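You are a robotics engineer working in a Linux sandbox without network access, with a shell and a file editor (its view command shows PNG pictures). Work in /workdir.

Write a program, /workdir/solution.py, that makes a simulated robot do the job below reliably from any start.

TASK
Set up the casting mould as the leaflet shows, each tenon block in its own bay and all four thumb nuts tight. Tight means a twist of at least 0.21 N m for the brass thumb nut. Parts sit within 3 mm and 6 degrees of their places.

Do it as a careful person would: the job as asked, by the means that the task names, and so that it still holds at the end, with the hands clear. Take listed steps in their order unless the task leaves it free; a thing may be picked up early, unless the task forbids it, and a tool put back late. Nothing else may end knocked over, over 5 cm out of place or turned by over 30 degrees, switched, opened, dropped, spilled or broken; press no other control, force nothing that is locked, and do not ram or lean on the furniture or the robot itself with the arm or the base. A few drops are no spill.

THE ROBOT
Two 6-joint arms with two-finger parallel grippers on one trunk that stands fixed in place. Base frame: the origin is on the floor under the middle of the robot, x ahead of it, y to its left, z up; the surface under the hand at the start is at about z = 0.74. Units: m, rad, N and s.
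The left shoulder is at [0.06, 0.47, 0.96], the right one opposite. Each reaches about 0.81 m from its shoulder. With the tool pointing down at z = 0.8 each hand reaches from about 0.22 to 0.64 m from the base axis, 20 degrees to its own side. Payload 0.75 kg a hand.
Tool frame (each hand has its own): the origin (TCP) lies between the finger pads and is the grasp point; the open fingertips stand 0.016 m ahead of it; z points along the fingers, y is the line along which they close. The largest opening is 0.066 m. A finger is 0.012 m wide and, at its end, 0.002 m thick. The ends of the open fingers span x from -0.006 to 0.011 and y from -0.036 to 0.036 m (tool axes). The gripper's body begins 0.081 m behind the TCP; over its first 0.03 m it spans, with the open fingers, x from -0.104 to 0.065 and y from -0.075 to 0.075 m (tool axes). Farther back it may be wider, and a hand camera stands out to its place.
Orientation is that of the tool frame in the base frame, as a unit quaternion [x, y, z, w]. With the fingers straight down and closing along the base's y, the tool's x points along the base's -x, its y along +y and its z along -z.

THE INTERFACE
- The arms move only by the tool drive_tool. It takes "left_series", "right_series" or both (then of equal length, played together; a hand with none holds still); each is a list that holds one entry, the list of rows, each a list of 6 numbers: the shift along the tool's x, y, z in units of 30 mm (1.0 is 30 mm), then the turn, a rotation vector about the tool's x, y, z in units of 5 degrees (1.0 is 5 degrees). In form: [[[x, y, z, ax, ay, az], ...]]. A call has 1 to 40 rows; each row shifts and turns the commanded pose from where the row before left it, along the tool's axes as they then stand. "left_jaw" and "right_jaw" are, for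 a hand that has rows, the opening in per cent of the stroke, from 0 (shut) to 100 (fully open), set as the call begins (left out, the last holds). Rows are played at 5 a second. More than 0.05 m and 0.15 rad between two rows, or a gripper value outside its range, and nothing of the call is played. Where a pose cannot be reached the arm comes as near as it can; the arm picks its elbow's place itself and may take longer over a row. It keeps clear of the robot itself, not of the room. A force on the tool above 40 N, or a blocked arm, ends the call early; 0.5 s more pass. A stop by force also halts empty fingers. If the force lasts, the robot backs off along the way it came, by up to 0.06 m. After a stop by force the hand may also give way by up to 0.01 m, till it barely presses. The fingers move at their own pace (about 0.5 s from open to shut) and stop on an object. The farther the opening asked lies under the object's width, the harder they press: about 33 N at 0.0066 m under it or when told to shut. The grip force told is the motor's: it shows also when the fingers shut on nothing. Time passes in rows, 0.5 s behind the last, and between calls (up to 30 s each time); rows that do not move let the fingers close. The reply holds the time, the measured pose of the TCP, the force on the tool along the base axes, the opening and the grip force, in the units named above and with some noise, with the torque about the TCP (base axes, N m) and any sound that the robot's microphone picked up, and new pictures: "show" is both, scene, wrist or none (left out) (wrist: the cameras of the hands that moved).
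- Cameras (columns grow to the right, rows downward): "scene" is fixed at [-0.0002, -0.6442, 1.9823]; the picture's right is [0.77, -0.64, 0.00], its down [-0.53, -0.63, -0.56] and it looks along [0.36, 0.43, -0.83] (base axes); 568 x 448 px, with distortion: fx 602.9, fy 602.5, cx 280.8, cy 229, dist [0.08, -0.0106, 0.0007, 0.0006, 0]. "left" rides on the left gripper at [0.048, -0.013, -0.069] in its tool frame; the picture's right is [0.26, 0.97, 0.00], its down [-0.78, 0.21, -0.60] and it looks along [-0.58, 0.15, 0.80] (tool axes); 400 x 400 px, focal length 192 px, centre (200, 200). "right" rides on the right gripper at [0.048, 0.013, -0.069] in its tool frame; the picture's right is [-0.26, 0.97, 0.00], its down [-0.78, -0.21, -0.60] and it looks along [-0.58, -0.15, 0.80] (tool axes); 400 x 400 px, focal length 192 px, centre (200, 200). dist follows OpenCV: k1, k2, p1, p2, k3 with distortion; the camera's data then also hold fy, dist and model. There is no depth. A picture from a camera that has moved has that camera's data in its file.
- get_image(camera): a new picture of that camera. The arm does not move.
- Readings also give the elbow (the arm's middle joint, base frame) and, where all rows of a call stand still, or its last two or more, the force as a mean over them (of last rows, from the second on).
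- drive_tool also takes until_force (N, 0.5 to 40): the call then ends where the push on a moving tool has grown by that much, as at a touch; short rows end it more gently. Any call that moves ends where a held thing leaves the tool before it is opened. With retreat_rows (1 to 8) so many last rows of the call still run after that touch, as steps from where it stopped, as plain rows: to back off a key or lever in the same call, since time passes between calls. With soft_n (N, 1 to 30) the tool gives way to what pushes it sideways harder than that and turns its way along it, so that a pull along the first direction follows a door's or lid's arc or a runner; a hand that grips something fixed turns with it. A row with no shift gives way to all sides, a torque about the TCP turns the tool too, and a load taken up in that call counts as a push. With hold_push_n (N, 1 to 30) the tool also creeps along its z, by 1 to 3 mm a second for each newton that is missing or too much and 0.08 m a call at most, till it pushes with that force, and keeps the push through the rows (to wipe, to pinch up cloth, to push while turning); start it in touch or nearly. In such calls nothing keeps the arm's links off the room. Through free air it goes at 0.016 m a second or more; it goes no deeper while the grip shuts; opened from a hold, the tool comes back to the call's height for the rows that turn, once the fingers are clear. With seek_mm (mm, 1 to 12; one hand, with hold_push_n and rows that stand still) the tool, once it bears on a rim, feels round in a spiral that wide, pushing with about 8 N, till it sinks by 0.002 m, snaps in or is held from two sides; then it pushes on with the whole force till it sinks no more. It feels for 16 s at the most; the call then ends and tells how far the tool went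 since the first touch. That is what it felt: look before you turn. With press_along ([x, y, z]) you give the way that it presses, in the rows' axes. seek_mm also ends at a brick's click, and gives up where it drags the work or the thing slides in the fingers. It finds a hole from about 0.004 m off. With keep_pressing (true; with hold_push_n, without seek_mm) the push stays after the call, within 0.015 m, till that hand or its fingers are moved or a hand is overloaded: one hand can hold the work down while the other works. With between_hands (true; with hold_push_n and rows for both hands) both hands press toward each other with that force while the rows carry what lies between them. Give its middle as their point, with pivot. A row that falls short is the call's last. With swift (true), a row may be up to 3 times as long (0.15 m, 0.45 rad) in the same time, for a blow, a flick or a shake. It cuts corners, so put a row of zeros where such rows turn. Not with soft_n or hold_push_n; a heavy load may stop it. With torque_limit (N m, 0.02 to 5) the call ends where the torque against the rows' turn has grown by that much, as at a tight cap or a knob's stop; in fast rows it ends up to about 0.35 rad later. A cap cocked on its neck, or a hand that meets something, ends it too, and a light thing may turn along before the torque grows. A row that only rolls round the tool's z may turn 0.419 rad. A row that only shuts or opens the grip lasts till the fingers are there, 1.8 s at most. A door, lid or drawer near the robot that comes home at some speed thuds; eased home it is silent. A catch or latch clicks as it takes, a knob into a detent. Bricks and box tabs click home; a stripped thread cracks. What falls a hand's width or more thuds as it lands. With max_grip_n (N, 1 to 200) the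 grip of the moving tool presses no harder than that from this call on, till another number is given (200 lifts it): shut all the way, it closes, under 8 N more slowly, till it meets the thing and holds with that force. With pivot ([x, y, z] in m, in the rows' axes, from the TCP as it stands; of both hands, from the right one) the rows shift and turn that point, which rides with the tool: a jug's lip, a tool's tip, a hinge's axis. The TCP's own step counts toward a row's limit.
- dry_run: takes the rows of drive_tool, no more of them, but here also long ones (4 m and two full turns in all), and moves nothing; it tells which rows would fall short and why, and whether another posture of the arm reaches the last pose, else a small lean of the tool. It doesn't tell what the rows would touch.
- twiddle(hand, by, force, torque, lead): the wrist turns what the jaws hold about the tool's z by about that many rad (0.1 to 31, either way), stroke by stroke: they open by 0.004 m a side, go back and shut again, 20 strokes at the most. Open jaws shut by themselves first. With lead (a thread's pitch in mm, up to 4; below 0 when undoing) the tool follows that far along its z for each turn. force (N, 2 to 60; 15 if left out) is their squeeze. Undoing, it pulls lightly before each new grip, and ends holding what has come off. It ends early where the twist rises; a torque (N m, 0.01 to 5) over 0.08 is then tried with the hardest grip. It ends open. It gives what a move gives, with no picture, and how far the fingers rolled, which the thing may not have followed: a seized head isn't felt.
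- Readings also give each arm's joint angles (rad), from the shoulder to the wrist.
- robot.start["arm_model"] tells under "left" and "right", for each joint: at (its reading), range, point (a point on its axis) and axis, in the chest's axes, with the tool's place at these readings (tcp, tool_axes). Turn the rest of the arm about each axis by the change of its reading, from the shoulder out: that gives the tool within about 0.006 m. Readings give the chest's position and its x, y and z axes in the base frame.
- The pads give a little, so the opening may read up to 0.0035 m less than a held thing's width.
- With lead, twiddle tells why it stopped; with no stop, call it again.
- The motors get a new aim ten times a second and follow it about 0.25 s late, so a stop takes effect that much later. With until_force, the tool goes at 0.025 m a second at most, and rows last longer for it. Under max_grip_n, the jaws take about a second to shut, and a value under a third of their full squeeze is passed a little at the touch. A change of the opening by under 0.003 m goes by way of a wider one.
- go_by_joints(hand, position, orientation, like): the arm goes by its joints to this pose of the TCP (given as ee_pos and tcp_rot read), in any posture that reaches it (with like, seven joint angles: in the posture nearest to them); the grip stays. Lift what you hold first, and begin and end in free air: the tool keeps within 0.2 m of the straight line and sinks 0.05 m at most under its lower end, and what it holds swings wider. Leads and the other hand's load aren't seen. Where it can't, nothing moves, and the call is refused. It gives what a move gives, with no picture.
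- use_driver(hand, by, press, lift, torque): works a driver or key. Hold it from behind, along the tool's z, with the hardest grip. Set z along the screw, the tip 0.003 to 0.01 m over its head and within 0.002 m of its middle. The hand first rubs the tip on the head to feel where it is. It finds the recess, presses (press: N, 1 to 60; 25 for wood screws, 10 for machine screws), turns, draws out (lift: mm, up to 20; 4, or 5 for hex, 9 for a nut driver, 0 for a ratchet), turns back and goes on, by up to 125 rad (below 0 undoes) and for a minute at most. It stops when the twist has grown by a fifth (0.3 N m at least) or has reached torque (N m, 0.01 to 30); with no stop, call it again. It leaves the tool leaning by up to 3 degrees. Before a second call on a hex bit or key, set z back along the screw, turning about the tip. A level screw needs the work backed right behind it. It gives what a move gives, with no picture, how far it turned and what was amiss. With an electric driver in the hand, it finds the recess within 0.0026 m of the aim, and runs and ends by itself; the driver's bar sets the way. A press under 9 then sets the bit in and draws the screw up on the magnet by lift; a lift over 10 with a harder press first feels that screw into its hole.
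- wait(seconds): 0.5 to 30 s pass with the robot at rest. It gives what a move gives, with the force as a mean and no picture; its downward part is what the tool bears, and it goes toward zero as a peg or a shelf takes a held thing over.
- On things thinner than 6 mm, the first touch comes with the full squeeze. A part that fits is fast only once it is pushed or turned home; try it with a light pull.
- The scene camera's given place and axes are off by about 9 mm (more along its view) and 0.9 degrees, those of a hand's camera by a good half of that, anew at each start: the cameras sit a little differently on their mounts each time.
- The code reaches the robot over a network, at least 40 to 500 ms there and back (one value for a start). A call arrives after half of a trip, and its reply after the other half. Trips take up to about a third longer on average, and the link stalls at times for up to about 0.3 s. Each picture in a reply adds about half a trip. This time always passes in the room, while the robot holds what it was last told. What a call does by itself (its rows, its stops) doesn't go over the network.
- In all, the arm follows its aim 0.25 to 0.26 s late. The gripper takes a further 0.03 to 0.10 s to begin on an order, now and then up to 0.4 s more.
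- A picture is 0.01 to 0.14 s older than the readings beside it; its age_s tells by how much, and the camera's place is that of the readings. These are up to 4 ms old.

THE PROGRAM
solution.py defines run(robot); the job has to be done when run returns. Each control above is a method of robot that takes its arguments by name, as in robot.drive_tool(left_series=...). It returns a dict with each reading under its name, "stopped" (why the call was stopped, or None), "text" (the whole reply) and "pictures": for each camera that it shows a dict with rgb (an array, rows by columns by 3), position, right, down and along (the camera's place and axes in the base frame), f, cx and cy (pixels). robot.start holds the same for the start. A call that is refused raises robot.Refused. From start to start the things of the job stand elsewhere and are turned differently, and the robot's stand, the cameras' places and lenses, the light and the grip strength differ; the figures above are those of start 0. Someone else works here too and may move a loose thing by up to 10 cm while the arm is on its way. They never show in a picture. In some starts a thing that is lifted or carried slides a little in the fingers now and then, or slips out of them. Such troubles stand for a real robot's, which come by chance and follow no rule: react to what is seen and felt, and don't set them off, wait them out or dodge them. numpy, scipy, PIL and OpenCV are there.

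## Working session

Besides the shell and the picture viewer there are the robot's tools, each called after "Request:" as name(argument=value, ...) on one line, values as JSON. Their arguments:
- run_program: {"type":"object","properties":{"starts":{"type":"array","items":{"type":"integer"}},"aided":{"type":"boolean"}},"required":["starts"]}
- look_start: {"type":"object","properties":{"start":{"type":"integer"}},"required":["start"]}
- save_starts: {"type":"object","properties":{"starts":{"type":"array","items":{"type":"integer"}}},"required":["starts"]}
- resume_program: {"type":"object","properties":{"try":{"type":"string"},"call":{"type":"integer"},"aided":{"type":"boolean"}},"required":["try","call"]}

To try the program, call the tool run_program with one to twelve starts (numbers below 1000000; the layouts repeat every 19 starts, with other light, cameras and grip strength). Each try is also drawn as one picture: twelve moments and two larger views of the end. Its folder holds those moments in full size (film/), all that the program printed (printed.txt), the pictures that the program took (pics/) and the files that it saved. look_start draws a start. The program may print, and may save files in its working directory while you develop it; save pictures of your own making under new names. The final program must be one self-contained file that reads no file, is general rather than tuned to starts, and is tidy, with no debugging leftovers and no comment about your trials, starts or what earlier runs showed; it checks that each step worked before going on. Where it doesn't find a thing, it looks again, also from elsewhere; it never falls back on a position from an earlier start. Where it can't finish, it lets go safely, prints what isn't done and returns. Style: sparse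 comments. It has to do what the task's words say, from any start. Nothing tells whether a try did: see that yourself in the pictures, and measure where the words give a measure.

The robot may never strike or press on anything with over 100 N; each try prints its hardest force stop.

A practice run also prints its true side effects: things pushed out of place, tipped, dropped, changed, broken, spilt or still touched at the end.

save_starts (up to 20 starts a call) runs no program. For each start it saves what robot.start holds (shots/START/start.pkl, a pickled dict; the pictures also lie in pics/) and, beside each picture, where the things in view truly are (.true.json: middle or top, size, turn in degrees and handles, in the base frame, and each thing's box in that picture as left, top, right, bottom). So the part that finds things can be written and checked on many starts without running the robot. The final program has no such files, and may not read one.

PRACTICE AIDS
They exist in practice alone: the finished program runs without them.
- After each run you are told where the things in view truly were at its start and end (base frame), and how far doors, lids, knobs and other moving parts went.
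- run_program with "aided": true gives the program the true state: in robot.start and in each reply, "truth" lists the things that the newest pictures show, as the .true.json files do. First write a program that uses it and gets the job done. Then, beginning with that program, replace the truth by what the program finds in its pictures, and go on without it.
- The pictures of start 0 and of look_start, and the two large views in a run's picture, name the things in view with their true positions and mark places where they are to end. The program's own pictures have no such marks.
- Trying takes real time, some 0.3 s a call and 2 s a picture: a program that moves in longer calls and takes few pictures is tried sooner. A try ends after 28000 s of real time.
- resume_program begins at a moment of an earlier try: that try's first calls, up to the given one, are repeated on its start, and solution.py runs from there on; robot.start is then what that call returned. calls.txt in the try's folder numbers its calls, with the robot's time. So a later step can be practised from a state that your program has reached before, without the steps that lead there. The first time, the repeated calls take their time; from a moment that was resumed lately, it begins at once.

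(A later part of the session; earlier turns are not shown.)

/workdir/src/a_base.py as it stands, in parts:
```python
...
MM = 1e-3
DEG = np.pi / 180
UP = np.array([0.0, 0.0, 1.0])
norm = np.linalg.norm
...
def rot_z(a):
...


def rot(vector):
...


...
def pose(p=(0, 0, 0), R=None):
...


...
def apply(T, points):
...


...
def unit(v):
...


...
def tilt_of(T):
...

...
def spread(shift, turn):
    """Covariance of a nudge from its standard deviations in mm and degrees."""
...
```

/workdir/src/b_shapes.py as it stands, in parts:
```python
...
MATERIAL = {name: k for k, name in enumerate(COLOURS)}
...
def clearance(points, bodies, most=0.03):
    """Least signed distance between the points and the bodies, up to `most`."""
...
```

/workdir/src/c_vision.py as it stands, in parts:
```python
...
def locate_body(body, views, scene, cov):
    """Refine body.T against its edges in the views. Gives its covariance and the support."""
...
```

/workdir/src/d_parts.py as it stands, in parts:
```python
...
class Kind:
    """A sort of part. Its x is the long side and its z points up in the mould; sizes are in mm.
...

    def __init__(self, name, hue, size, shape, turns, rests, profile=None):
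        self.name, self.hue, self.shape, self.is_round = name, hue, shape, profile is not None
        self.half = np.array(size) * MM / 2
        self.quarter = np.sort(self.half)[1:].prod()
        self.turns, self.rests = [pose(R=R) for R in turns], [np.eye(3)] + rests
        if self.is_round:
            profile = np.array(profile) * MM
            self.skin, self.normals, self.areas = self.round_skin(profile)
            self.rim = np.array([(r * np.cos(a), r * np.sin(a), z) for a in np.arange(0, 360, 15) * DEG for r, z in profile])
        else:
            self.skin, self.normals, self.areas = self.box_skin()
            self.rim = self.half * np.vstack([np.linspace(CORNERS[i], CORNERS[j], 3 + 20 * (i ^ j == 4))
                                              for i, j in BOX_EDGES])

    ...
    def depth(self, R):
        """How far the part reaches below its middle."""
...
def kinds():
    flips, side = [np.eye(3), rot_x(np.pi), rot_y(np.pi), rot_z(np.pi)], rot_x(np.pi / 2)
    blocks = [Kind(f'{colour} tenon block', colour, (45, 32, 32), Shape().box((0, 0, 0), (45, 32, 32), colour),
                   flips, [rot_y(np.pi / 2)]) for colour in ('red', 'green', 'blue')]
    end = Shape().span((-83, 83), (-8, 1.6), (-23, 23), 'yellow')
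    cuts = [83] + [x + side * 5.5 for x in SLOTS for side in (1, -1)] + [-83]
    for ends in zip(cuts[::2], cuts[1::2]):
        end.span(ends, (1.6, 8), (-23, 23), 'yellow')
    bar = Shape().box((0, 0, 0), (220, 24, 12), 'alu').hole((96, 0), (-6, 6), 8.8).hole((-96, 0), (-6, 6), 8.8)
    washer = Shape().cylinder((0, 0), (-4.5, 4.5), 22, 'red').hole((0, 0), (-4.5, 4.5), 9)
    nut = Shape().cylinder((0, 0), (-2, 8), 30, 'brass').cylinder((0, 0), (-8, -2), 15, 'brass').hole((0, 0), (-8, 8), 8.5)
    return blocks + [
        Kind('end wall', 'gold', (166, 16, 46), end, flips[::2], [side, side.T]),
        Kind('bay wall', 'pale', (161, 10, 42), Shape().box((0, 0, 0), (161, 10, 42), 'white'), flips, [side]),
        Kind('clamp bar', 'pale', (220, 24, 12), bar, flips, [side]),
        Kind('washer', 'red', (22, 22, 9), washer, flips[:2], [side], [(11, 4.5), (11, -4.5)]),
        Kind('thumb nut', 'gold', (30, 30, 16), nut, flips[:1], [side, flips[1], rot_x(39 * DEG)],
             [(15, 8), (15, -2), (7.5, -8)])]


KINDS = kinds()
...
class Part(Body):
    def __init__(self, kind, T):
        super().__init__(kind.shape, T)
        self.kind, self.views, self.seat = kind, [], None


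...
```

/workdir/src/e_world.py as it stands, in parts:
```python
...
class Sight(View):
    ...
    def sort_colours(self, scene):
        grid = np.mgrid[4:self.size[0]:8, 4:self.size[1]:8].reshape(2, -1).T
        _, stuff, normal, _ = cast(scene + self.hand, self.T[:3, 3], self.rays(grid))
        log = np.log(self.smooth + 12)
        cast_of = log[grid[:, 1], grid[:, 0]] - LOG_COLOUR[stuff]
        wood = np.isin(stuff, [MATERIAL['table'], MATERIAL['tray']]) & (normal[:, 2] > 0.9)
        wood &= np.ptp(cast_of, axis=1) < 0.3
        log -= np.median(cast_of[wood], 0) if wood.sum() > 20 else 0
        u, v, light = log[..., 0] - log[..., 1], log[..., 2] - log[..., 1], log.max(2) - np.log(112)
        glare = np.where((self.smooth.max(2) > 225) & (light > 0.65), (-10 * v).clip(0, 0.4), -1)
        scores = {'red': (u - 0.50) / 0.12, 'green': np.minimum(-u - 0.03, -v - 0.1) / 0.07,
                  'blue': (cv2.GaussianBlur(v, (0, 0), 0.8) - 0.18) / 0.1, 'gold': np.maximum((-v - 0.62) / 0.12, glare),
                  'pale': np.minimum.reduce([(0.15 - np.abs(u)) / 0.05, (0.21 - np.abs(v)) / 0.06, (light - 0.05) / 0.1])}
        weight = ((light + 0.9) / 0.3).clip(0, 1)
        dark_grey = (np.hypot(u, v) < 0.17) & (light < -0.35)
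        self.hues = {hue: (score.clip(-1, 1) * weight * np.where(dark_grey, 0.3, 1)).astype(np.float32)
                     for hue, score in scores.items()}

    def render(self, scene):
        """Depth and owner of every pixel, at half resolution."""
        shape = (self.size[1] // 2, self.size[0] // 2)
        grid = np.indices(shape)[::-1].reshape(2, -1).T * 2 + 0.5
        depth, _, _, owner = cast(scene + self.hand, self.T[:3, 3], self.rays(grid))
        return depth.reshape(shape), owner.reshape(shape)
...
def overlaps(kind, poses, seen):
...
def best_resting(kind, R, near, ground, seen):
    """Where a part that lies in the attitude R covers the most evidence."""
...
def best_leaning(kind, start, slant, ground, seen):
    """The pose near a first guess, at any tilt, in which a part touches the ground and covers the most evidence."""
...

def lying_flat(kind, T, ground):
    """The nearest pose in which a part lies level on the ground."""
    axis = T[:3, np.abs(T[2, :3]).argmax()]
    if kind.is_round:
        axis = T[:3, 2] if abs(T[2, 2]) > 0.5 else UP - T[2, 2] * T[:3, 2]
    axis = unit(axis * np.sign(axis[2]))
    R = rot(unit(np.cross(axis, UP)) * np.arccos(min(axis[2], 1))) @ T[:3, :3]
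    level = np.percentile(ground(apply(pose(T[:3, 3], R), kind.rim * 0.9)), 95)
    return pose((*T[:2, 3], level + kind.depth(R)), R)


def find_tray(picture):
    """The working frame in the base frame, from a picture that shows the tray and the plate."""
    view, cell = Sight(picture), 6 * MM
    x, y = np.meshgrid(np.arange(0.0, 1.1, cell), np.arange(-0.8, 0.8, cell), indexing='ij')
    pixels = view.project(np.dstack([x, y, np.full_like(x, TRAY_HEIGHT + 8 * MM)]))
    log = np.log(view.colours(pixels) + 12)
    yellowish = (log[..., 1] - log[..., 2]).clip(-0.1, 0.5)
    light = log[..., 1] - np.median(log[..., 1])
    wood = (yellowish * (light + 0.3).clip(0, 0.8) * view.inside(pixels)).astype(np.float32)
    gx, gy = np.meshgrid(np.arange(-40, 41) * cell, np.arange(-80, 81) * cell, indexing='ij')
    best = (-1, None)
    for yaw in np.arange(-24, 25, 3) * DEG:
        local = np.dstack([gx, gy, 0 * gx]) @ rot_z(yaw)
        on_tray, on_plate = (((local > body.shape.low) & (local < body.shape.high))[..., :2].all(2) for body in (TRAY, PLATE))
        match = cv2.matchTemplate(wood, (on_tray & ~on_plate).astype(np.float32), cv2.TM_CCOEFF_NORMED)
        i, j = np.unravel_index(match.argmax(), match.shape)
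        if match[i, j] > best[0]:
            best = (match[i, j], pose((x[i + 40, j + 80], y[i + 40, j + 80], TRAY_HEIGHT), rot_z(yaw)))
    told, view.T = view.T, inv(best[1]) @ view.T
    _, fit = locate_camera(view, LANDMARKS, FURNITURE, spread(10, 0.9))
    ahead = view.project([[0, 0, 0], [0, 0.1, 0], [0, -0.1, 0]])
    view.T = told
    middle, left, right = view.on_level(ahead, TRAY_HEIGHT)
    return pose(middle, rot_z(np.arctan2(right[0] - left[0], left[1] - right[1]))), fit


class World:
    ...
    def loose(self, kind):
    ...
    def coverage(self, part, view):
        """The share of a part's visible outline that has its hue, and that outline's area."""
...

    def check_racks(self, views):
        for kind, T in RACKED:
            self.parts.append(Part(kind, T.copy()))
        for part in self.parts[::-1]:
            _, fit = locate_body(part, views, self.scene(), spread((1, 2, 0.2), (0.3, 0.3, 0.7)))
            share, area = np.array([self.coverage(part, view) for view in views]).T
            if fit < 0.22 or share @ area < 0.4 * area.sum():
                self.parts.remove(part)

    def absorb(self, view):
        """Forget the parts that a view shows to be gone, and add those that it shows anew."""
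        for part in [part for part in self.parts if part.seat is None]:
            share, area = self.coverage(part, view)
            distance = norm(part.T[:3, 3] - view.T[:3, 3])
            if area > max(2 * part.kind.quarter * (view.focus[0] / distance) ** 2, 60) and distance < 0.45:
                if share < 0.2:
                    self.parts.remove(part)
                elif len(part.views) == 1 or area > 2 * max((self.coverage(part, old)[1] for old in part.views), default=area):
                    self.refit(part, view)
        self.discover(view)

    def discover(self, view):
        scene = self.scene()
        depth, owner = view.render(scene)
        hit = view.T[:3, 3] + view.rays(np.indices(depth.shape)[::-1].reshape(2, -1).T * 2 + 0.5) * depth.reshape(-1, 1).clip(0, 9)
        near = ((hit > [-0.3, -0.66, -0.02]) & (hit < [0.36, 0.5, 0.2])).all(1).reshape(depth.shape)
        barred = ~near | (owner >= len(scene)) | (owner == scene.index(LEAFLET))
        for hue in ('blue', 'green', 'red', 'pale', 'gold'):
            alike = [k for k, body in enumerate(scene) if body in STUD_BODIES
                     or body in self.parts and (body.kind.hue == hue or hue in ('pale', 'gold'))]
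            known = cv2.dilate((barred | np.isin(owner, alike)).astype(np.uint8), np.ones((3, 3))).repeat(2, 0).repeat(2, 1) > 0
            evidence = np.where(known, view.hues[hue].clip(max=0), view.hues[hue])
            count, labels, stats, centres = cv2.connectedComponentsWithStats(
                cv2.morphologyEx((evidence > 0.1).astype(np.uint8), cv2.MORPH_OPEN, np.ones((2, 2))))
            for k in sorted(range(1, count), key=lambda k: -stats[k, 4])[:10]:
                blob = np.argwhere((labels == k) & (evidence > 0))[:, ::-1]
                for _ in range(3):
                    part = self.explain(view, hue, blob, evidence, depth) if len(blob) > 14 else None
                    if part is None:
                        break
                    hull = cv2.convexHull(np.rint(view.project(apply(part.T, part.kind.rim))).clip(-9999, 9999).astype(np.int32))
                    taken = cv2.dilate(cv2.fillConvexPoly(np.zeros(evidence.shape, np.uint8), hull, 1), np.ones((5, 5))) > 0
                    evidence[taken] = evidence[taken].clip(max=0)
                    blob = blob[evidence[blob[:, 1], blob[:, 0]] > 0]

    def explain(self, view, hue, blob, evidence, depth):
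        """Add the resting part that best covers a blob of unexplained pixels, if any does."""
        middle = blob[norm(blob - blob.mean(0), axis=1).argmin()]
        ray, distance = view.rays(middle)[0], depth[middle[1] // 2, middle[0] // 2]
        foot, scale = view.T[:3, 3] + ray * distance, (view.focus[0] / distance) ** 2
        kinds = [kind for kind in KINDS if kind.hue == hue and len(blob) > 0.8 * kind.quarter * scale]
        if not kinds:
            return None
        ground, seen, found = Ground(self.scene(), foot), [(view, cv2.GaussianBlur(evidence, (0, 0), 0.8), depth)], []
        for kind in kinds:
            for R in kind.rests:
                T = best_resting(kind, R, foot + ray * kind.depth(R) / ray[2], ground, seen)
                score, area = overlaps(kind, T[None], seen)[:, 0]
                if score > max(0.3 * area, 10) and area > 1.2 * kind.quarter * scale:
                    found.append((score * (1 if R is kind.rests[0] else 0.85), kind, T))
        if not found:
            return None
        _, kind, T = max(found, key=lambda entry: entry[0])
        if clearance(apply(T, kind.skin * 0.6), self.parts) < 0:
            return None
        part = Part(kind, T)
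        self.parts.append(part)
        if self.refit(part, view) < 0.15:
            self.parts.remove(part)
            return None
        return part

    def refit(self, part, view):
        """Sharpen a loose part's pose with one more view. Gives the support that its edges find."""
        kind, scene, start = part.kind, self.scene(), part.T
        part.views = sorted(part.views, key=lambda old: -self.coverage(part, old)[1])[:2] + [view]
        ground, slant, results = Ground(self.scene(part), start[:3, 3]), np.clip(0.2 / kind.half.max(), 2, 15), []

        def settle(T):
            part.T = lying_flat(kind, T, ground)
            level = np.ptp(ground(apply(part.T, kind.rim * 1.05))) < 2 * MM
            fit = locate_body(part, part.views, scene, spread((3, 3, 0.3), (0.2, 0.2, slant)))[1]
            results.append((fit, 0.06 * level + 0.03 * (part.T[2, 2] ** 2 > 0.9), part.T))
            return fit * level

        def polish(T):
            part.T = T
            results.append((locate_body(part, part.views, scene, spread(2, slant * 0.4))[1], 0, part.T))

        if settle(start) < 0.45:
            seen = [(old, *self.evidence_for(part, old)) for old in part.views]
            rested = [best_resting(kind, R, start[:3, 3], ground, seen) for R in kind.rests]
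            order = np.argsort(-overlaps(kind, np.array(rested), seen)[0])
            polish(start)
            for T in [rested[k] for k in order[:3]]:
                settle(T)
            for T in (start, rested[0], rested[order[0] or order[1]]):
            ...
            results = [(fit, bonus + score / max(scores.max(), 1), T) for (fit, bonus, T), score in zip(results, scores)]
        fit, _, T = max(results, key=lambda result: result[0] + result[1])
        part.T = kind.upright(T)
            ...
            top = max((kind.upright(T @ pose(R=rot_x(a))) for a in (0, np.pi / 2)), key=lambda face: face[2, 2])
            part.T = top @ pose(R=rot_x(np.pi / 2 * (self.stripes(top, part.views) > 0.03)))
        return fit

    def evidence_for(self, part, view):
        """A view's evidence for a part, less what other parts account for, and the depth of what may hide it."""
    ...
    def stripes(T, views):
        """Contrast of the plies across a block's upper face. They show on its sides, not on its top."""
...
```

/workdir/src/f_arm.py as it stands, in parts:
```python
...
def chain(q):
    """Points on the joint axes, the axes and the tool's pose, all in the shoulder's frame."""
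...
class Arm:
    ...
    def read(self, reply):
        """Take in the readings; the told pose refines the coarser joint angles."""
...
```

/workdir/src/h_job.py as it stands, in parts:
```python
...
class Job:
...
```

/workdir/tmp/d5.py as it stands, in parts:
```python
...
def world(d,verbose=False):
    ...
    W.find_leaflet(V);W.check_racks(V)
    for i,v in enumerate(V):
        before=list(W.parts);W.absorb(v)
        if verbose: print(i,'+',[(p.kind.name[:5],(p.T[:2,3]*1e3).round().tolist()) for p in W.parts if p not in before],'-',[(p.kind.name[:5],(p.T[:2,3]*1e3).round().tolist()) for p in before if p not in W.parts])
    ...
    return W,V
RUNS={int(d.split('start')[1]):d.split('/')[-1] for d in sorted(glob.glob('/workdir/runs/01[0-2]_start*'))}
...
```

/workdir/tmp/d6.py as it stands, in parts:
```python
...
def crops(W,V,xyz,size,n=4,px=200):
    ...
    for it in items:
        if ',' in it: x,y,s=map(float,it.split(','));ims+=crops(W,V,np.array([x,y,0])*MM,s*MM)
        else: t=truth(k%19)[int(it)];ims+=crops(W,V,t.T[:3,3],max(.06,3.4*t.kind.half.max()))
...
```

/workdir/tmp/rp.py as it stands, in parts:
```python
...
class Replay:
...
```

View /workdir/tmp/a.png

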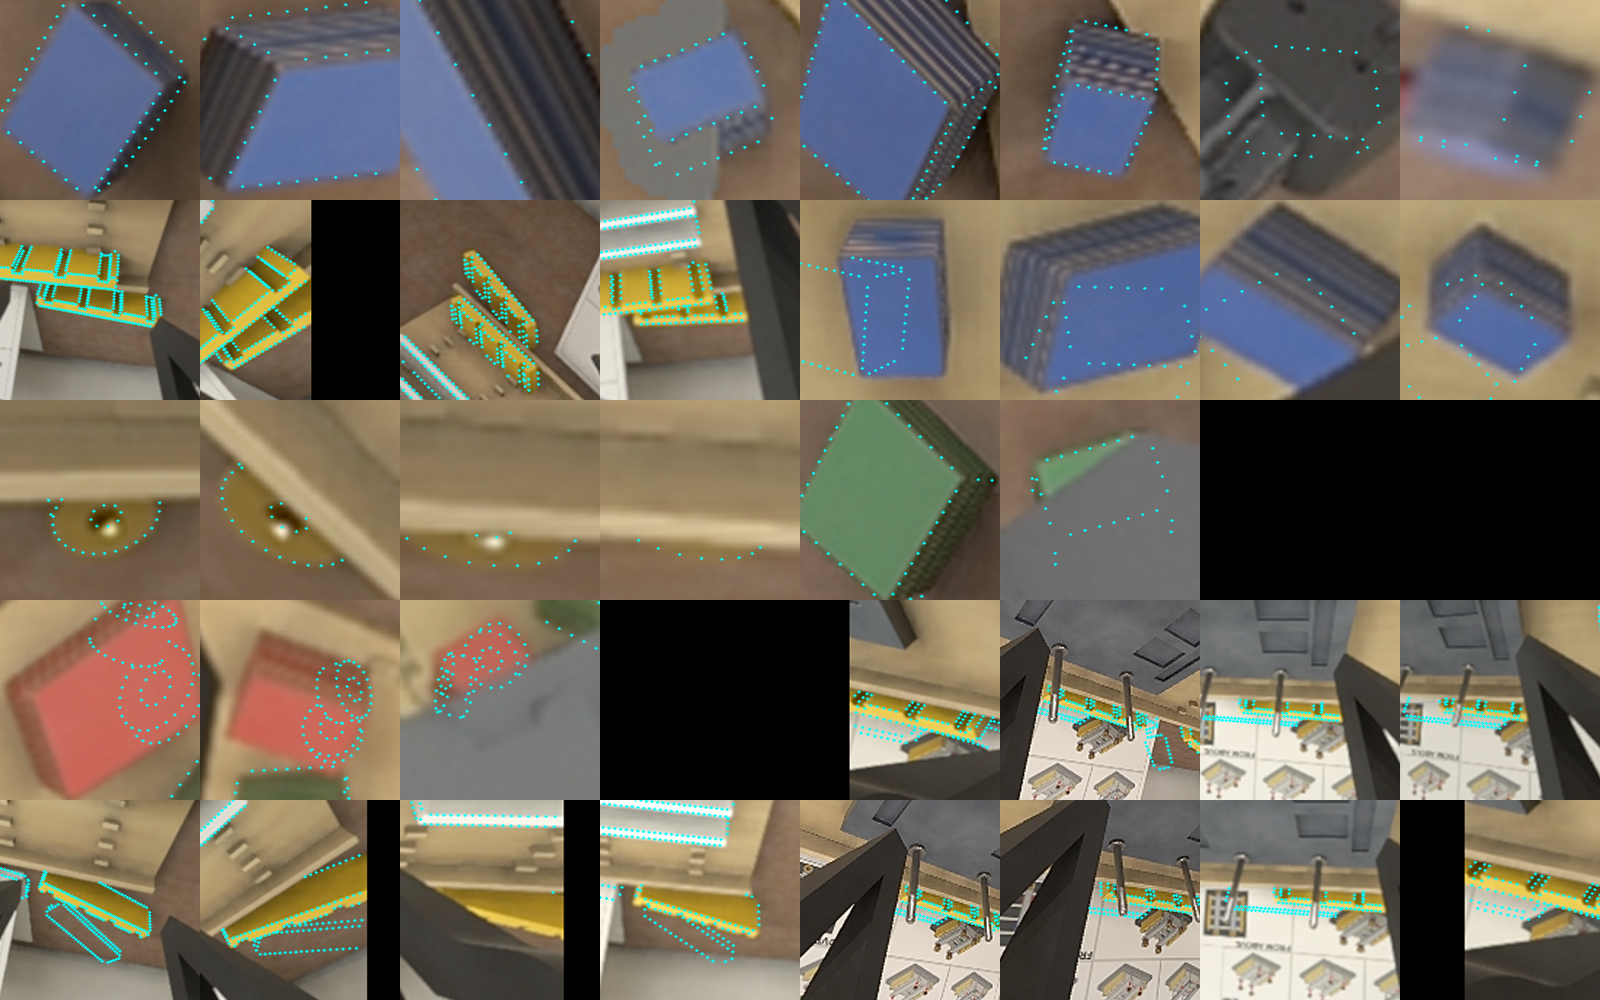

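```bash
cd /workdir && export OPENBLAS_NUM_THREADS=1 && python3 - <<'E'
s=open('src/e_world.py').read()
s=s.replace('''        wood = np.isin(stuff, [MATERIAL['table'], MATERIAL['tray']]) & (normal[:, 2] > 0.9)
        wood &= np.ptp(cast_of, axis=1) < 0.3
''','''        wooden = np.isin(stuff, [MATERIAL['table'], MATERIAL['tray']])
        wood = wooden & (normal[:, 2] > 0.9) & (np.ptp(cast_of, axis=1) < 0.3)
''')
s=s.replace('''                     for hue, score in scores.items()}
''','''                     for hue, score in scores.items()}
        # The plies on the blue block's sides blur to grey, which stands out from wood only.
        wooden = cv2.resize(wooden.reshape(-1, len(range(4, self.size[1], 8))).T.astype(np.uint8), self.size) > 0
        beside_blue = cv2.dilate(cv2.erode(self.hues['blue'], np.ones((2, 2))), np.ones((31, 31))) > 0.5
        plies = beside_blue & (cv2.blur(v - u, (3, 3)) > -0.22) & (cv2.blur(light, (3, 3)) < 0.15)
        self.hues['blue'] = np.where(plies, np.maximum(self.hues['blue'], 0.6 * wooden), self.hues['blue'])
''')
old=s[s.index("        if clearance(apply(T, kind.skin * 0.6), self.parts) < 0:"):s.index("    def refit(self")]
s=s.replace(old,'''        part, before = Part(kind, T), self.parts
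        rivals = self.crossing(part)
        if any(rival.seat or rival.kind.quarter > kind.quarter for rival in rivals):
            return None
        self.parts = [other for other in before if other not in rivals] + [part]
        if self.refit(part, [view]) < max([0.15] + [0.8 * rival.fit for rival in rivals if rival.kind is kind]):
            self.parts = before
            return None
        return part

    def crossing(self, part):
        """The other parts that would share a part's space."""
        return [other for other in self.parts if other is not part and any(
            clearance(apply(a.T, a.kind.skin * 0.6), [b]) < 0 for a, b in ((part, other), (other, part)))]

    def review(self, views):
        """Fit each loose part to the views that show it best, and drop the doubtful and the surplus ones."""
        for part in [part for part in self.parts if part.seat is None and not part.racked]:
            share, area = np.array([self.coverage(part, view) for view in views]).T
            best = [views[k] for k in np.argsort(-area)[:4] if area[k] > 0.08 * area.max()]
            if not best or self.refit(part, best, thorough=True) < 0.15 or self.coverage_in(part, views) < 0.4:
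                self.parts.remove(part)
        self.prune()

    def prune(self):
        for part in sorted(self.parts, key=lambda part: part.fit):
            surplus = sum(other.kind is part.kind for other in self.parts) > part.kind.count
            if part.seat is None and not part.racked and (surplus or self.crossing(part)):
                self.parts.remove(part)

''')
s=s.replace('''    def refit(self, part, view):
        """Sharpen a loose part's pose with one more view. Gives the support that its edges find."""
        kind, scene, start = part.kind, self.scene(), part.T
        part.views = sorted(part.views, key=lambda old: -self.coverage(part, old)[1])[:2] + [view]
''','''    def refit(self, part, views, thorough=False):
        """Sharpen a loose part's pose in some views. Gives the support that its edges find."""
        kind, scene, start = part.kind, self.scene(), part.T
        part.views, part.racked = views, False
''')
s=s.replace("if settle(start) < 0.45:","if settle(start) < 0.45 or thorough:")
s=s.replace("        fit, _, T = max(results, key=lambda result: result[0] + result[1])","        part.fit, _, T = max(results, key=lambda result: result[0] + result[1])")
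s=s.replace("self.stripes(top, part.views) > 0.03)))\n        return fit","self.stripes(top, part.views) > 0.03)))\n        return part.fit")
s=s.replace('''                elif len(part.views) == 1 or area > 2 * max((self.coverage(part, old)[1] for old in part.views), default=area):
                    self.refit(part, view)
''','''                elif len(part.views) == 1:
                    self.refit(part, part.views + [view])
''')
s=s.replace('''            _, fit = locate_body(part, views, self.scene(), spread((1, 2, 0.2), (0.3, 0.3, 0.7)))
            share, area = np.array([self.coverage(part, view) for view in views]).T
            if fit < 0.22 or share @ area < 0.4 * area.sum():
''','''            part.fit, part.racked = locate_body(part, views, self.scene(), spread((1, 2, 0.2), (0.3, 0.3, 0.7)))[1], True
            if part.fit < 0.22 or self.coverage_in(part, views) < 0.4:
''')
s=s.replace('''    def check_racks(self, views):''','''    def coverage_in(self, part, views):
        share, area = np.array([self.coverage(part, view) for view in views]).T
        return share @ area / max(area.sum(), 1)

    def missing(self):
        return [kind for kind in KINDS if sum(part.kind is kind for part in self.parts) < kind.count]

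    def check_racks(self, views):''')
s=s.replace('''        for hue in ('blue', 'green', 'red', 'pale', 'gold'):
''','''        for hue in ('blue', 'green', 'red', 'pale', 'gold'):
            if hue not in [kind.hue for kind in kinds]:
                continue
''')
s=s.replace("    def discover(self, view):\n","    def discover(self, view, kinds):\n")
s=s.replace("        self.discover(view)\n","        self.discover(view, [kind for kind in KINDS if sum(part.kind is kind and (part.racked or bool(part.seat)) for part in self.parts) < kind.count])\n")
s=s.replace("self.explain(view, hue, blob, evidence, depth) if","self.explain(view, [kind for kind in kinds if kind.hue == hue], blob, evidence, depth) if")
s=s.replace("def explain(self, view, hue, blob","def explain(self, view, kinds, blob")
s=s.replace("[kind for kind in KINDS if kind.hue == hue and len(blob)","[kind for kind in kinds if len(blob)")
s=s.replace('''            alike = [k for k, body in enumerate(scene) if body in STUD_BODIES
                     or body in self.parts and (body.kind.hue == hue or hue in ('pale', 'gold'))]''','''            alike = [k for k, body in enumerate(scene) if body in STUD_BODIES
                     or isinstance(body, Part) and (body.kind.hue == hue or hue in ('pale', 'gold'))]''')
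open('src/e_world.py','w').write(s)
s=open('src/d_parts.py').read()
s=s.replace("self.kind, self.views, self.seat = kind, [], None","self.kind, self.views, self.fit, self.racked, self.seat = kind, [], 0.0, False, None")
s=s.replace("def __init__(self, name, hue, size, shape, turns, rests, profile=None):\n        self.name, self.hue, self.shape, self.is_round = name, hue, shape, profile is not None","def __init__(self, name, count, hue, size, shape, turns, rests, profile=None):\n        self.name, self.count, self.hue, self.shape, self.is_round = name, count, hue, shape, profile is not None")
for a,n in (("tenon block'",1),("'end wall'",2),("'bay wall'",4),("'clamp bar'",2),("Kind('washer'",4),("'thumb nut'",4)): s=s.replace(a+", ",a+f", {n}, ")
open('src/d_parts.py','w').write(s)
s=open('tmp/d5.py').read()
s=s.replace("    for i,v in enumerate(V):","    V=V[1:]\n    for i,v in enumerate(V):")
open('tmp/d5.py','w').write(s)
E
python3 tmp/d5.py 0 1 2 3 4 5 > tmp/o1 & python3 tmp/d5.py 6 7 8 9 10; wait; cat tmp/o1
```

```text
6 ['red t e2 t5/0 y1', 'thumb e1 t21/0 y0', 'nut t90'] 10s
7 ['washe e1 t0/180 y0'] 9s
8 ['green e9 t90/90 y78'] 11s
9 ['thumb e1 t10/0 y0', 'nut t63'] 9s
10 ['red t e4 t18/0 y-3', 'green e4 t10/0 y1'] 9s
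0 [] 11s
1 [] 9s
2 ['washe e3 t23/0 y0'] 12s
3 ['washe e3 t7/0 y0'] 10s
4 ['thumb e1 t32/0 y0'] 11s
5 [] 16s
```

```bash
cd /workdir && export OPENBLAS_NUM_THREADS=1 && python3 - <<'E'
s=open('src/e_world.py').read()
old=s[s.index("def lying_flat("):s.index("def find_tray(")]
s=s.replace(old,'''def lying_flat(kind, T, ground):
    """The nearest pose in which a part rests on level ground."""
    up = T[2, :3]
    if kind.is_round:
        ups = [np.r_[unit(up[:2] + 1e-9) * norm(R[2, :2]), (R @ turn[:3, :3])[2, 2]] for R in kind.rests for turn in kind.turns]
    else:
        ups = np.vstack([np.eye(3), -np.eye(3)])
    axis = T[:3, :3] @ max(ups, key=lambda candidate: candidate @ up)
    R = rot(unit(np.cross(axis, UP)) * np.arccos(min(axis[2], 1))) @ T[:3, :3]
    level = np.percentile(ground(apply(pose(T[:3, 3], R), kind.rim * 0.9)), 95)
    return pose((*T[:2, 3], level + kind.depth(R)), R)


''')
old=s[s.index("        def settle(T):"):s.index("        part.fit, _, T = max(results")]
s=s.replace(old,'''        def is_level(T):
            return np.ptp(ground(T[:3, 3] + (kind.rim @ T[:3, :3].T) * np.linspace(0.3, 1, 4)[:, None, None])) < 2 * MM

        def settle(T):
            part.T = lying_flat(kind, T, ground)
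            fit = locate_body(part, views, scene, spread((3, 3, 0.3), (0.2, 0.2, slant)))[1]
            results.append((fit, 0.06 * is_level(part.T) + 0.03 * (part.T[2, 2] > 0.9), part.T))
            return fit * is_level(part.T)

        def polish(T):
            part.T = T
            fit = locate_body(part, views, scene, spread(2, slant * 0.4))[1]
            results.append((fit, -0.25 * is_level(part.T), part.T))

        if settle(start) < 0.45 or thorough:
            seen = [(view, *self.evidence_for(part, view)) for view in views]
            rested = [best_resting(kind, R, start[:3, 3], ground, seen) for R in kind.rests]
            order = np.argsort(-overlaps(kind, np.array(rested), seen)[0])
            for T in rested + [rested[0] @ pose(R=rot_z(np.pi / (1 + (kind in BLOCKS))))] * (kind in BLOCKS + [END_WALL]):
                settle(T)
            if not all(map(is_level, [start, rested[0]])) or max(result[0] for result in results) < 0.3:
                polish(start)
                for T in (start, rested[0], rested[order[0] or order[1]]):
                    polish(best_leaning(kind, T, slant * DEG, ground, seen))
            scores = overlaps(kind, np.array([T for *_, T in results]), seen)[0]
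            results = [(fit, bonus + score / max(scores.max(), 1), T) for (fit, bonus, T), score in zip(results, scores)]
''')
open('src/e_world.py','w').write(s)
E
python3 tmp/d5.py 0 1 2 3 4 5 > tmp/o1 & python3 tmp/d5.py 6 7 8 9 10; wait; cat tmp/o1
```

```text
6 ['nut t90'] 9s
7 ['washe e1 t0/180 y0'] 8s
8 ['nut t25'] 10s
9 ['nut t62'] 7s
10 [] 7s
0 ['end w e4 t5/0 y5', 'thumb e4 t39/0 y0'] 11s
1 [] 7s
2 [] 10s
3 ['washe e1 t13/0 y0'] 8s
4 ['washe e3 t36/40 y0', 'MISS thumb[ 189. -284.]', '#thumb=3'] 9s
5 [] 12s
```

```bash
cd /workdir && export OPENBLAS_NUM_THREADS=1 && python3 - <<'E'
s=open('tmp/d6.py').read()
s=s.replace("        if ',' in it:","        if it=='n':\n            for p in W.loose(NUT):\n                if tilt_of(p.T)>.1: print(p.T[:3,3]*1e3,tilt_of(p.T)/DEG,p.fit);ims+=crops(W,V,p.T[:3,3],.06)\n        elif ',' in it:")
open('tmp/d6.py','w').write(s)
E
python3 tmp/d6.py 6:n 8:n 9:n 0:n:3 3:11 4:15:11
```

```text
6 ['nut t90']
[-139.387 -210.307    2.824] 90.00886043455311 0.49984294840675125
8 ['nut t23']
[-136.657  300.752   -0.48 ] 22.877836627991368 0.6373656574133845
9 ['nut t20']
[-138.711 -313.601   -3.436] 19.807876634303597 0.3614596869727967
0 []
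3 ['blue  e4 t19/18 y2']
4 []
```

View /workdir/tmp/a.png

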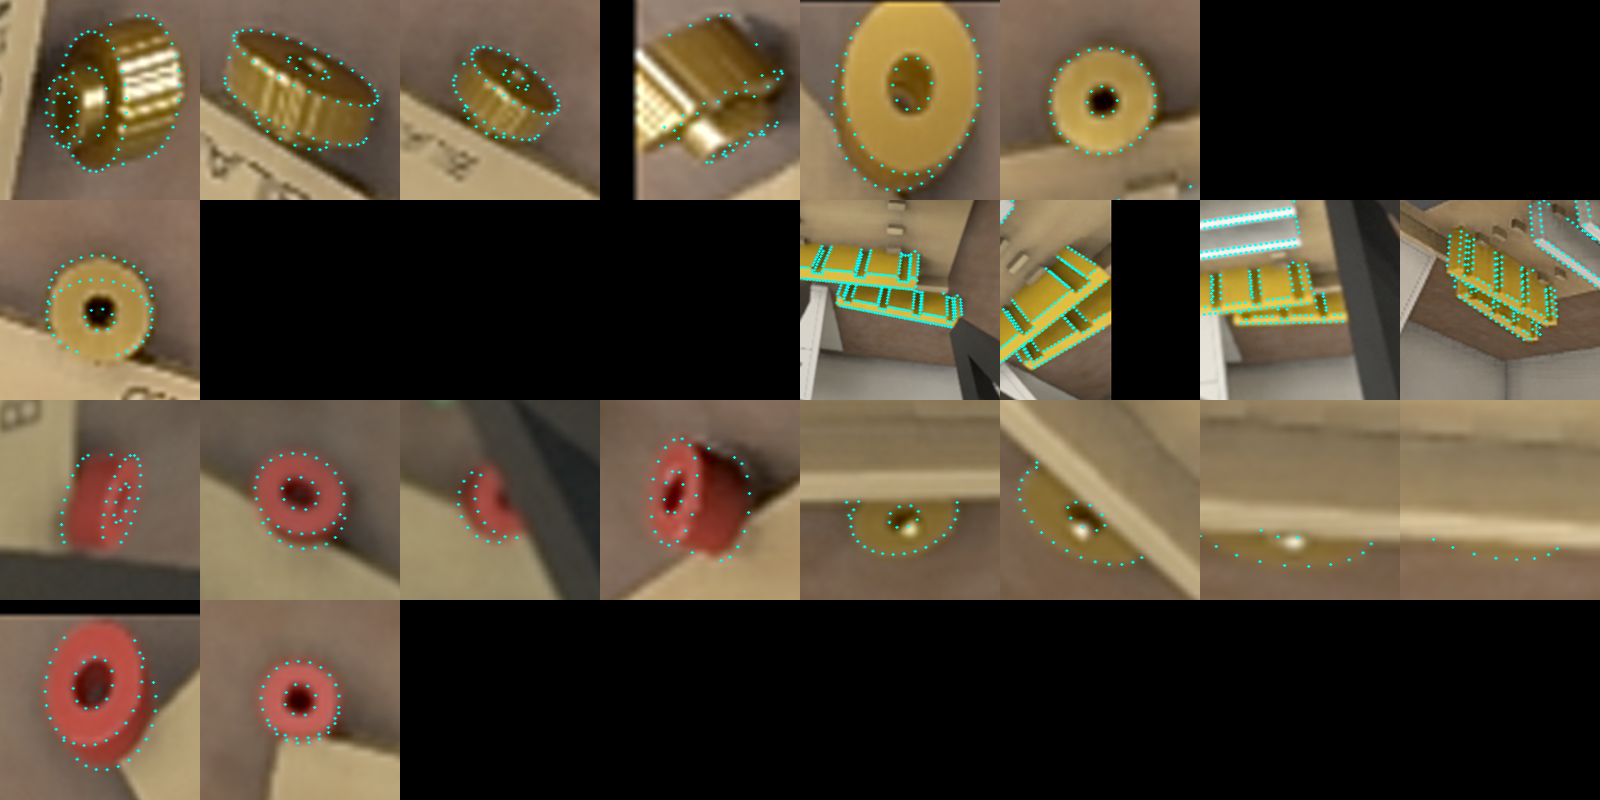

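```bash
cd /workdir && export OPENBLAS_NUM_THREADS=1 && cat > tmp/d7.py <<'E'
from d5 import *
rows=[]
for k,d in RUNS.items():
    D=pickle.load(open(f'runs/{d}/log.pkl','rb'));L=D['log'];job=Job(Replay(D))
    for i in range(len(L)-1):
        n,kw,o,_,st=L[i]
        if n!='drive_tool': continue
        j=0 if 'left_series' in kw else 1
        a=job.arms[j];a.read(o);aim=L[i+1][4][j][0];old=st[j][0]
        pts,_,T=chain(aim);r=[np.hypot(*p[:2]) for p in(pts[2],pts[3],T[:3,3])];r[0]*=np.sign(aim[1]+.197)
        rows.append(np.r_[k*2+j,(a.q-aim)*1e3,aim-old,r])
R=np.array(rows);print(len(R))
for j in range(6):
    m=np.abs(R[:,7+j])>.08;s=np.sign(R[m,7+j]);y=R[m,1+j];e,w,t=R[m,13:].T
    load={1:(.5*w+.3*t+.2*e),2:(.6*w+.4*t-e),4:t-w}.get(j,0*w)
    X=np.c_[1+0*s,load,s,s*load];c=np.linalg.lstsq(X,y,rcond=None)[0];res=y-X@c
    g=R[m,0];X2=np.c_[(g[:,None]==np.unique(g))*1.,(g[:,None]==np.unique(g))*s[:,None]];c2=np.linalg.lstsq(X2,res,rcond=None)[0]
    print(j,m.sum(),c.round(1),'load',load.mean().round(2),'rms',res.std().round(1),'per-arm',(res-X2@c2).std().round(1),c2.reshape(2,-1).std(1).round(1))
E
python3 tmp/d7.py
```

```text
176
0 151 [ 0.6  0.  -1.7  0. ] load 0.0 rms 2.8 per-arm 2.2 [1.4 1. ]
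1 152 [ -0.7  47.5  -2.4 -27.7] load 0.36 rms 3.5 per-arm 2.8 [2.  1.5]
2 153 [ -8.2  54.9 -20.2  43.9] load 0.3 rms 5.5 per-arm 4.4 [2.7 2.2]
3 99 [-0.   0.  -3.6  0. ] load 0.0 rms 2.7 per-arm 2.0 [1.1 1.4]
4 145 [  0.9 -15.1  -4.2  11.8] load 0.03 rms 4.2 per-arm 3.3 [2.3 1.9]
5 137 [ 0.8  0.  -3.8  0. ] load 0.0 rms 4.1 per-arm 3.1 [2.3 1.2]
```

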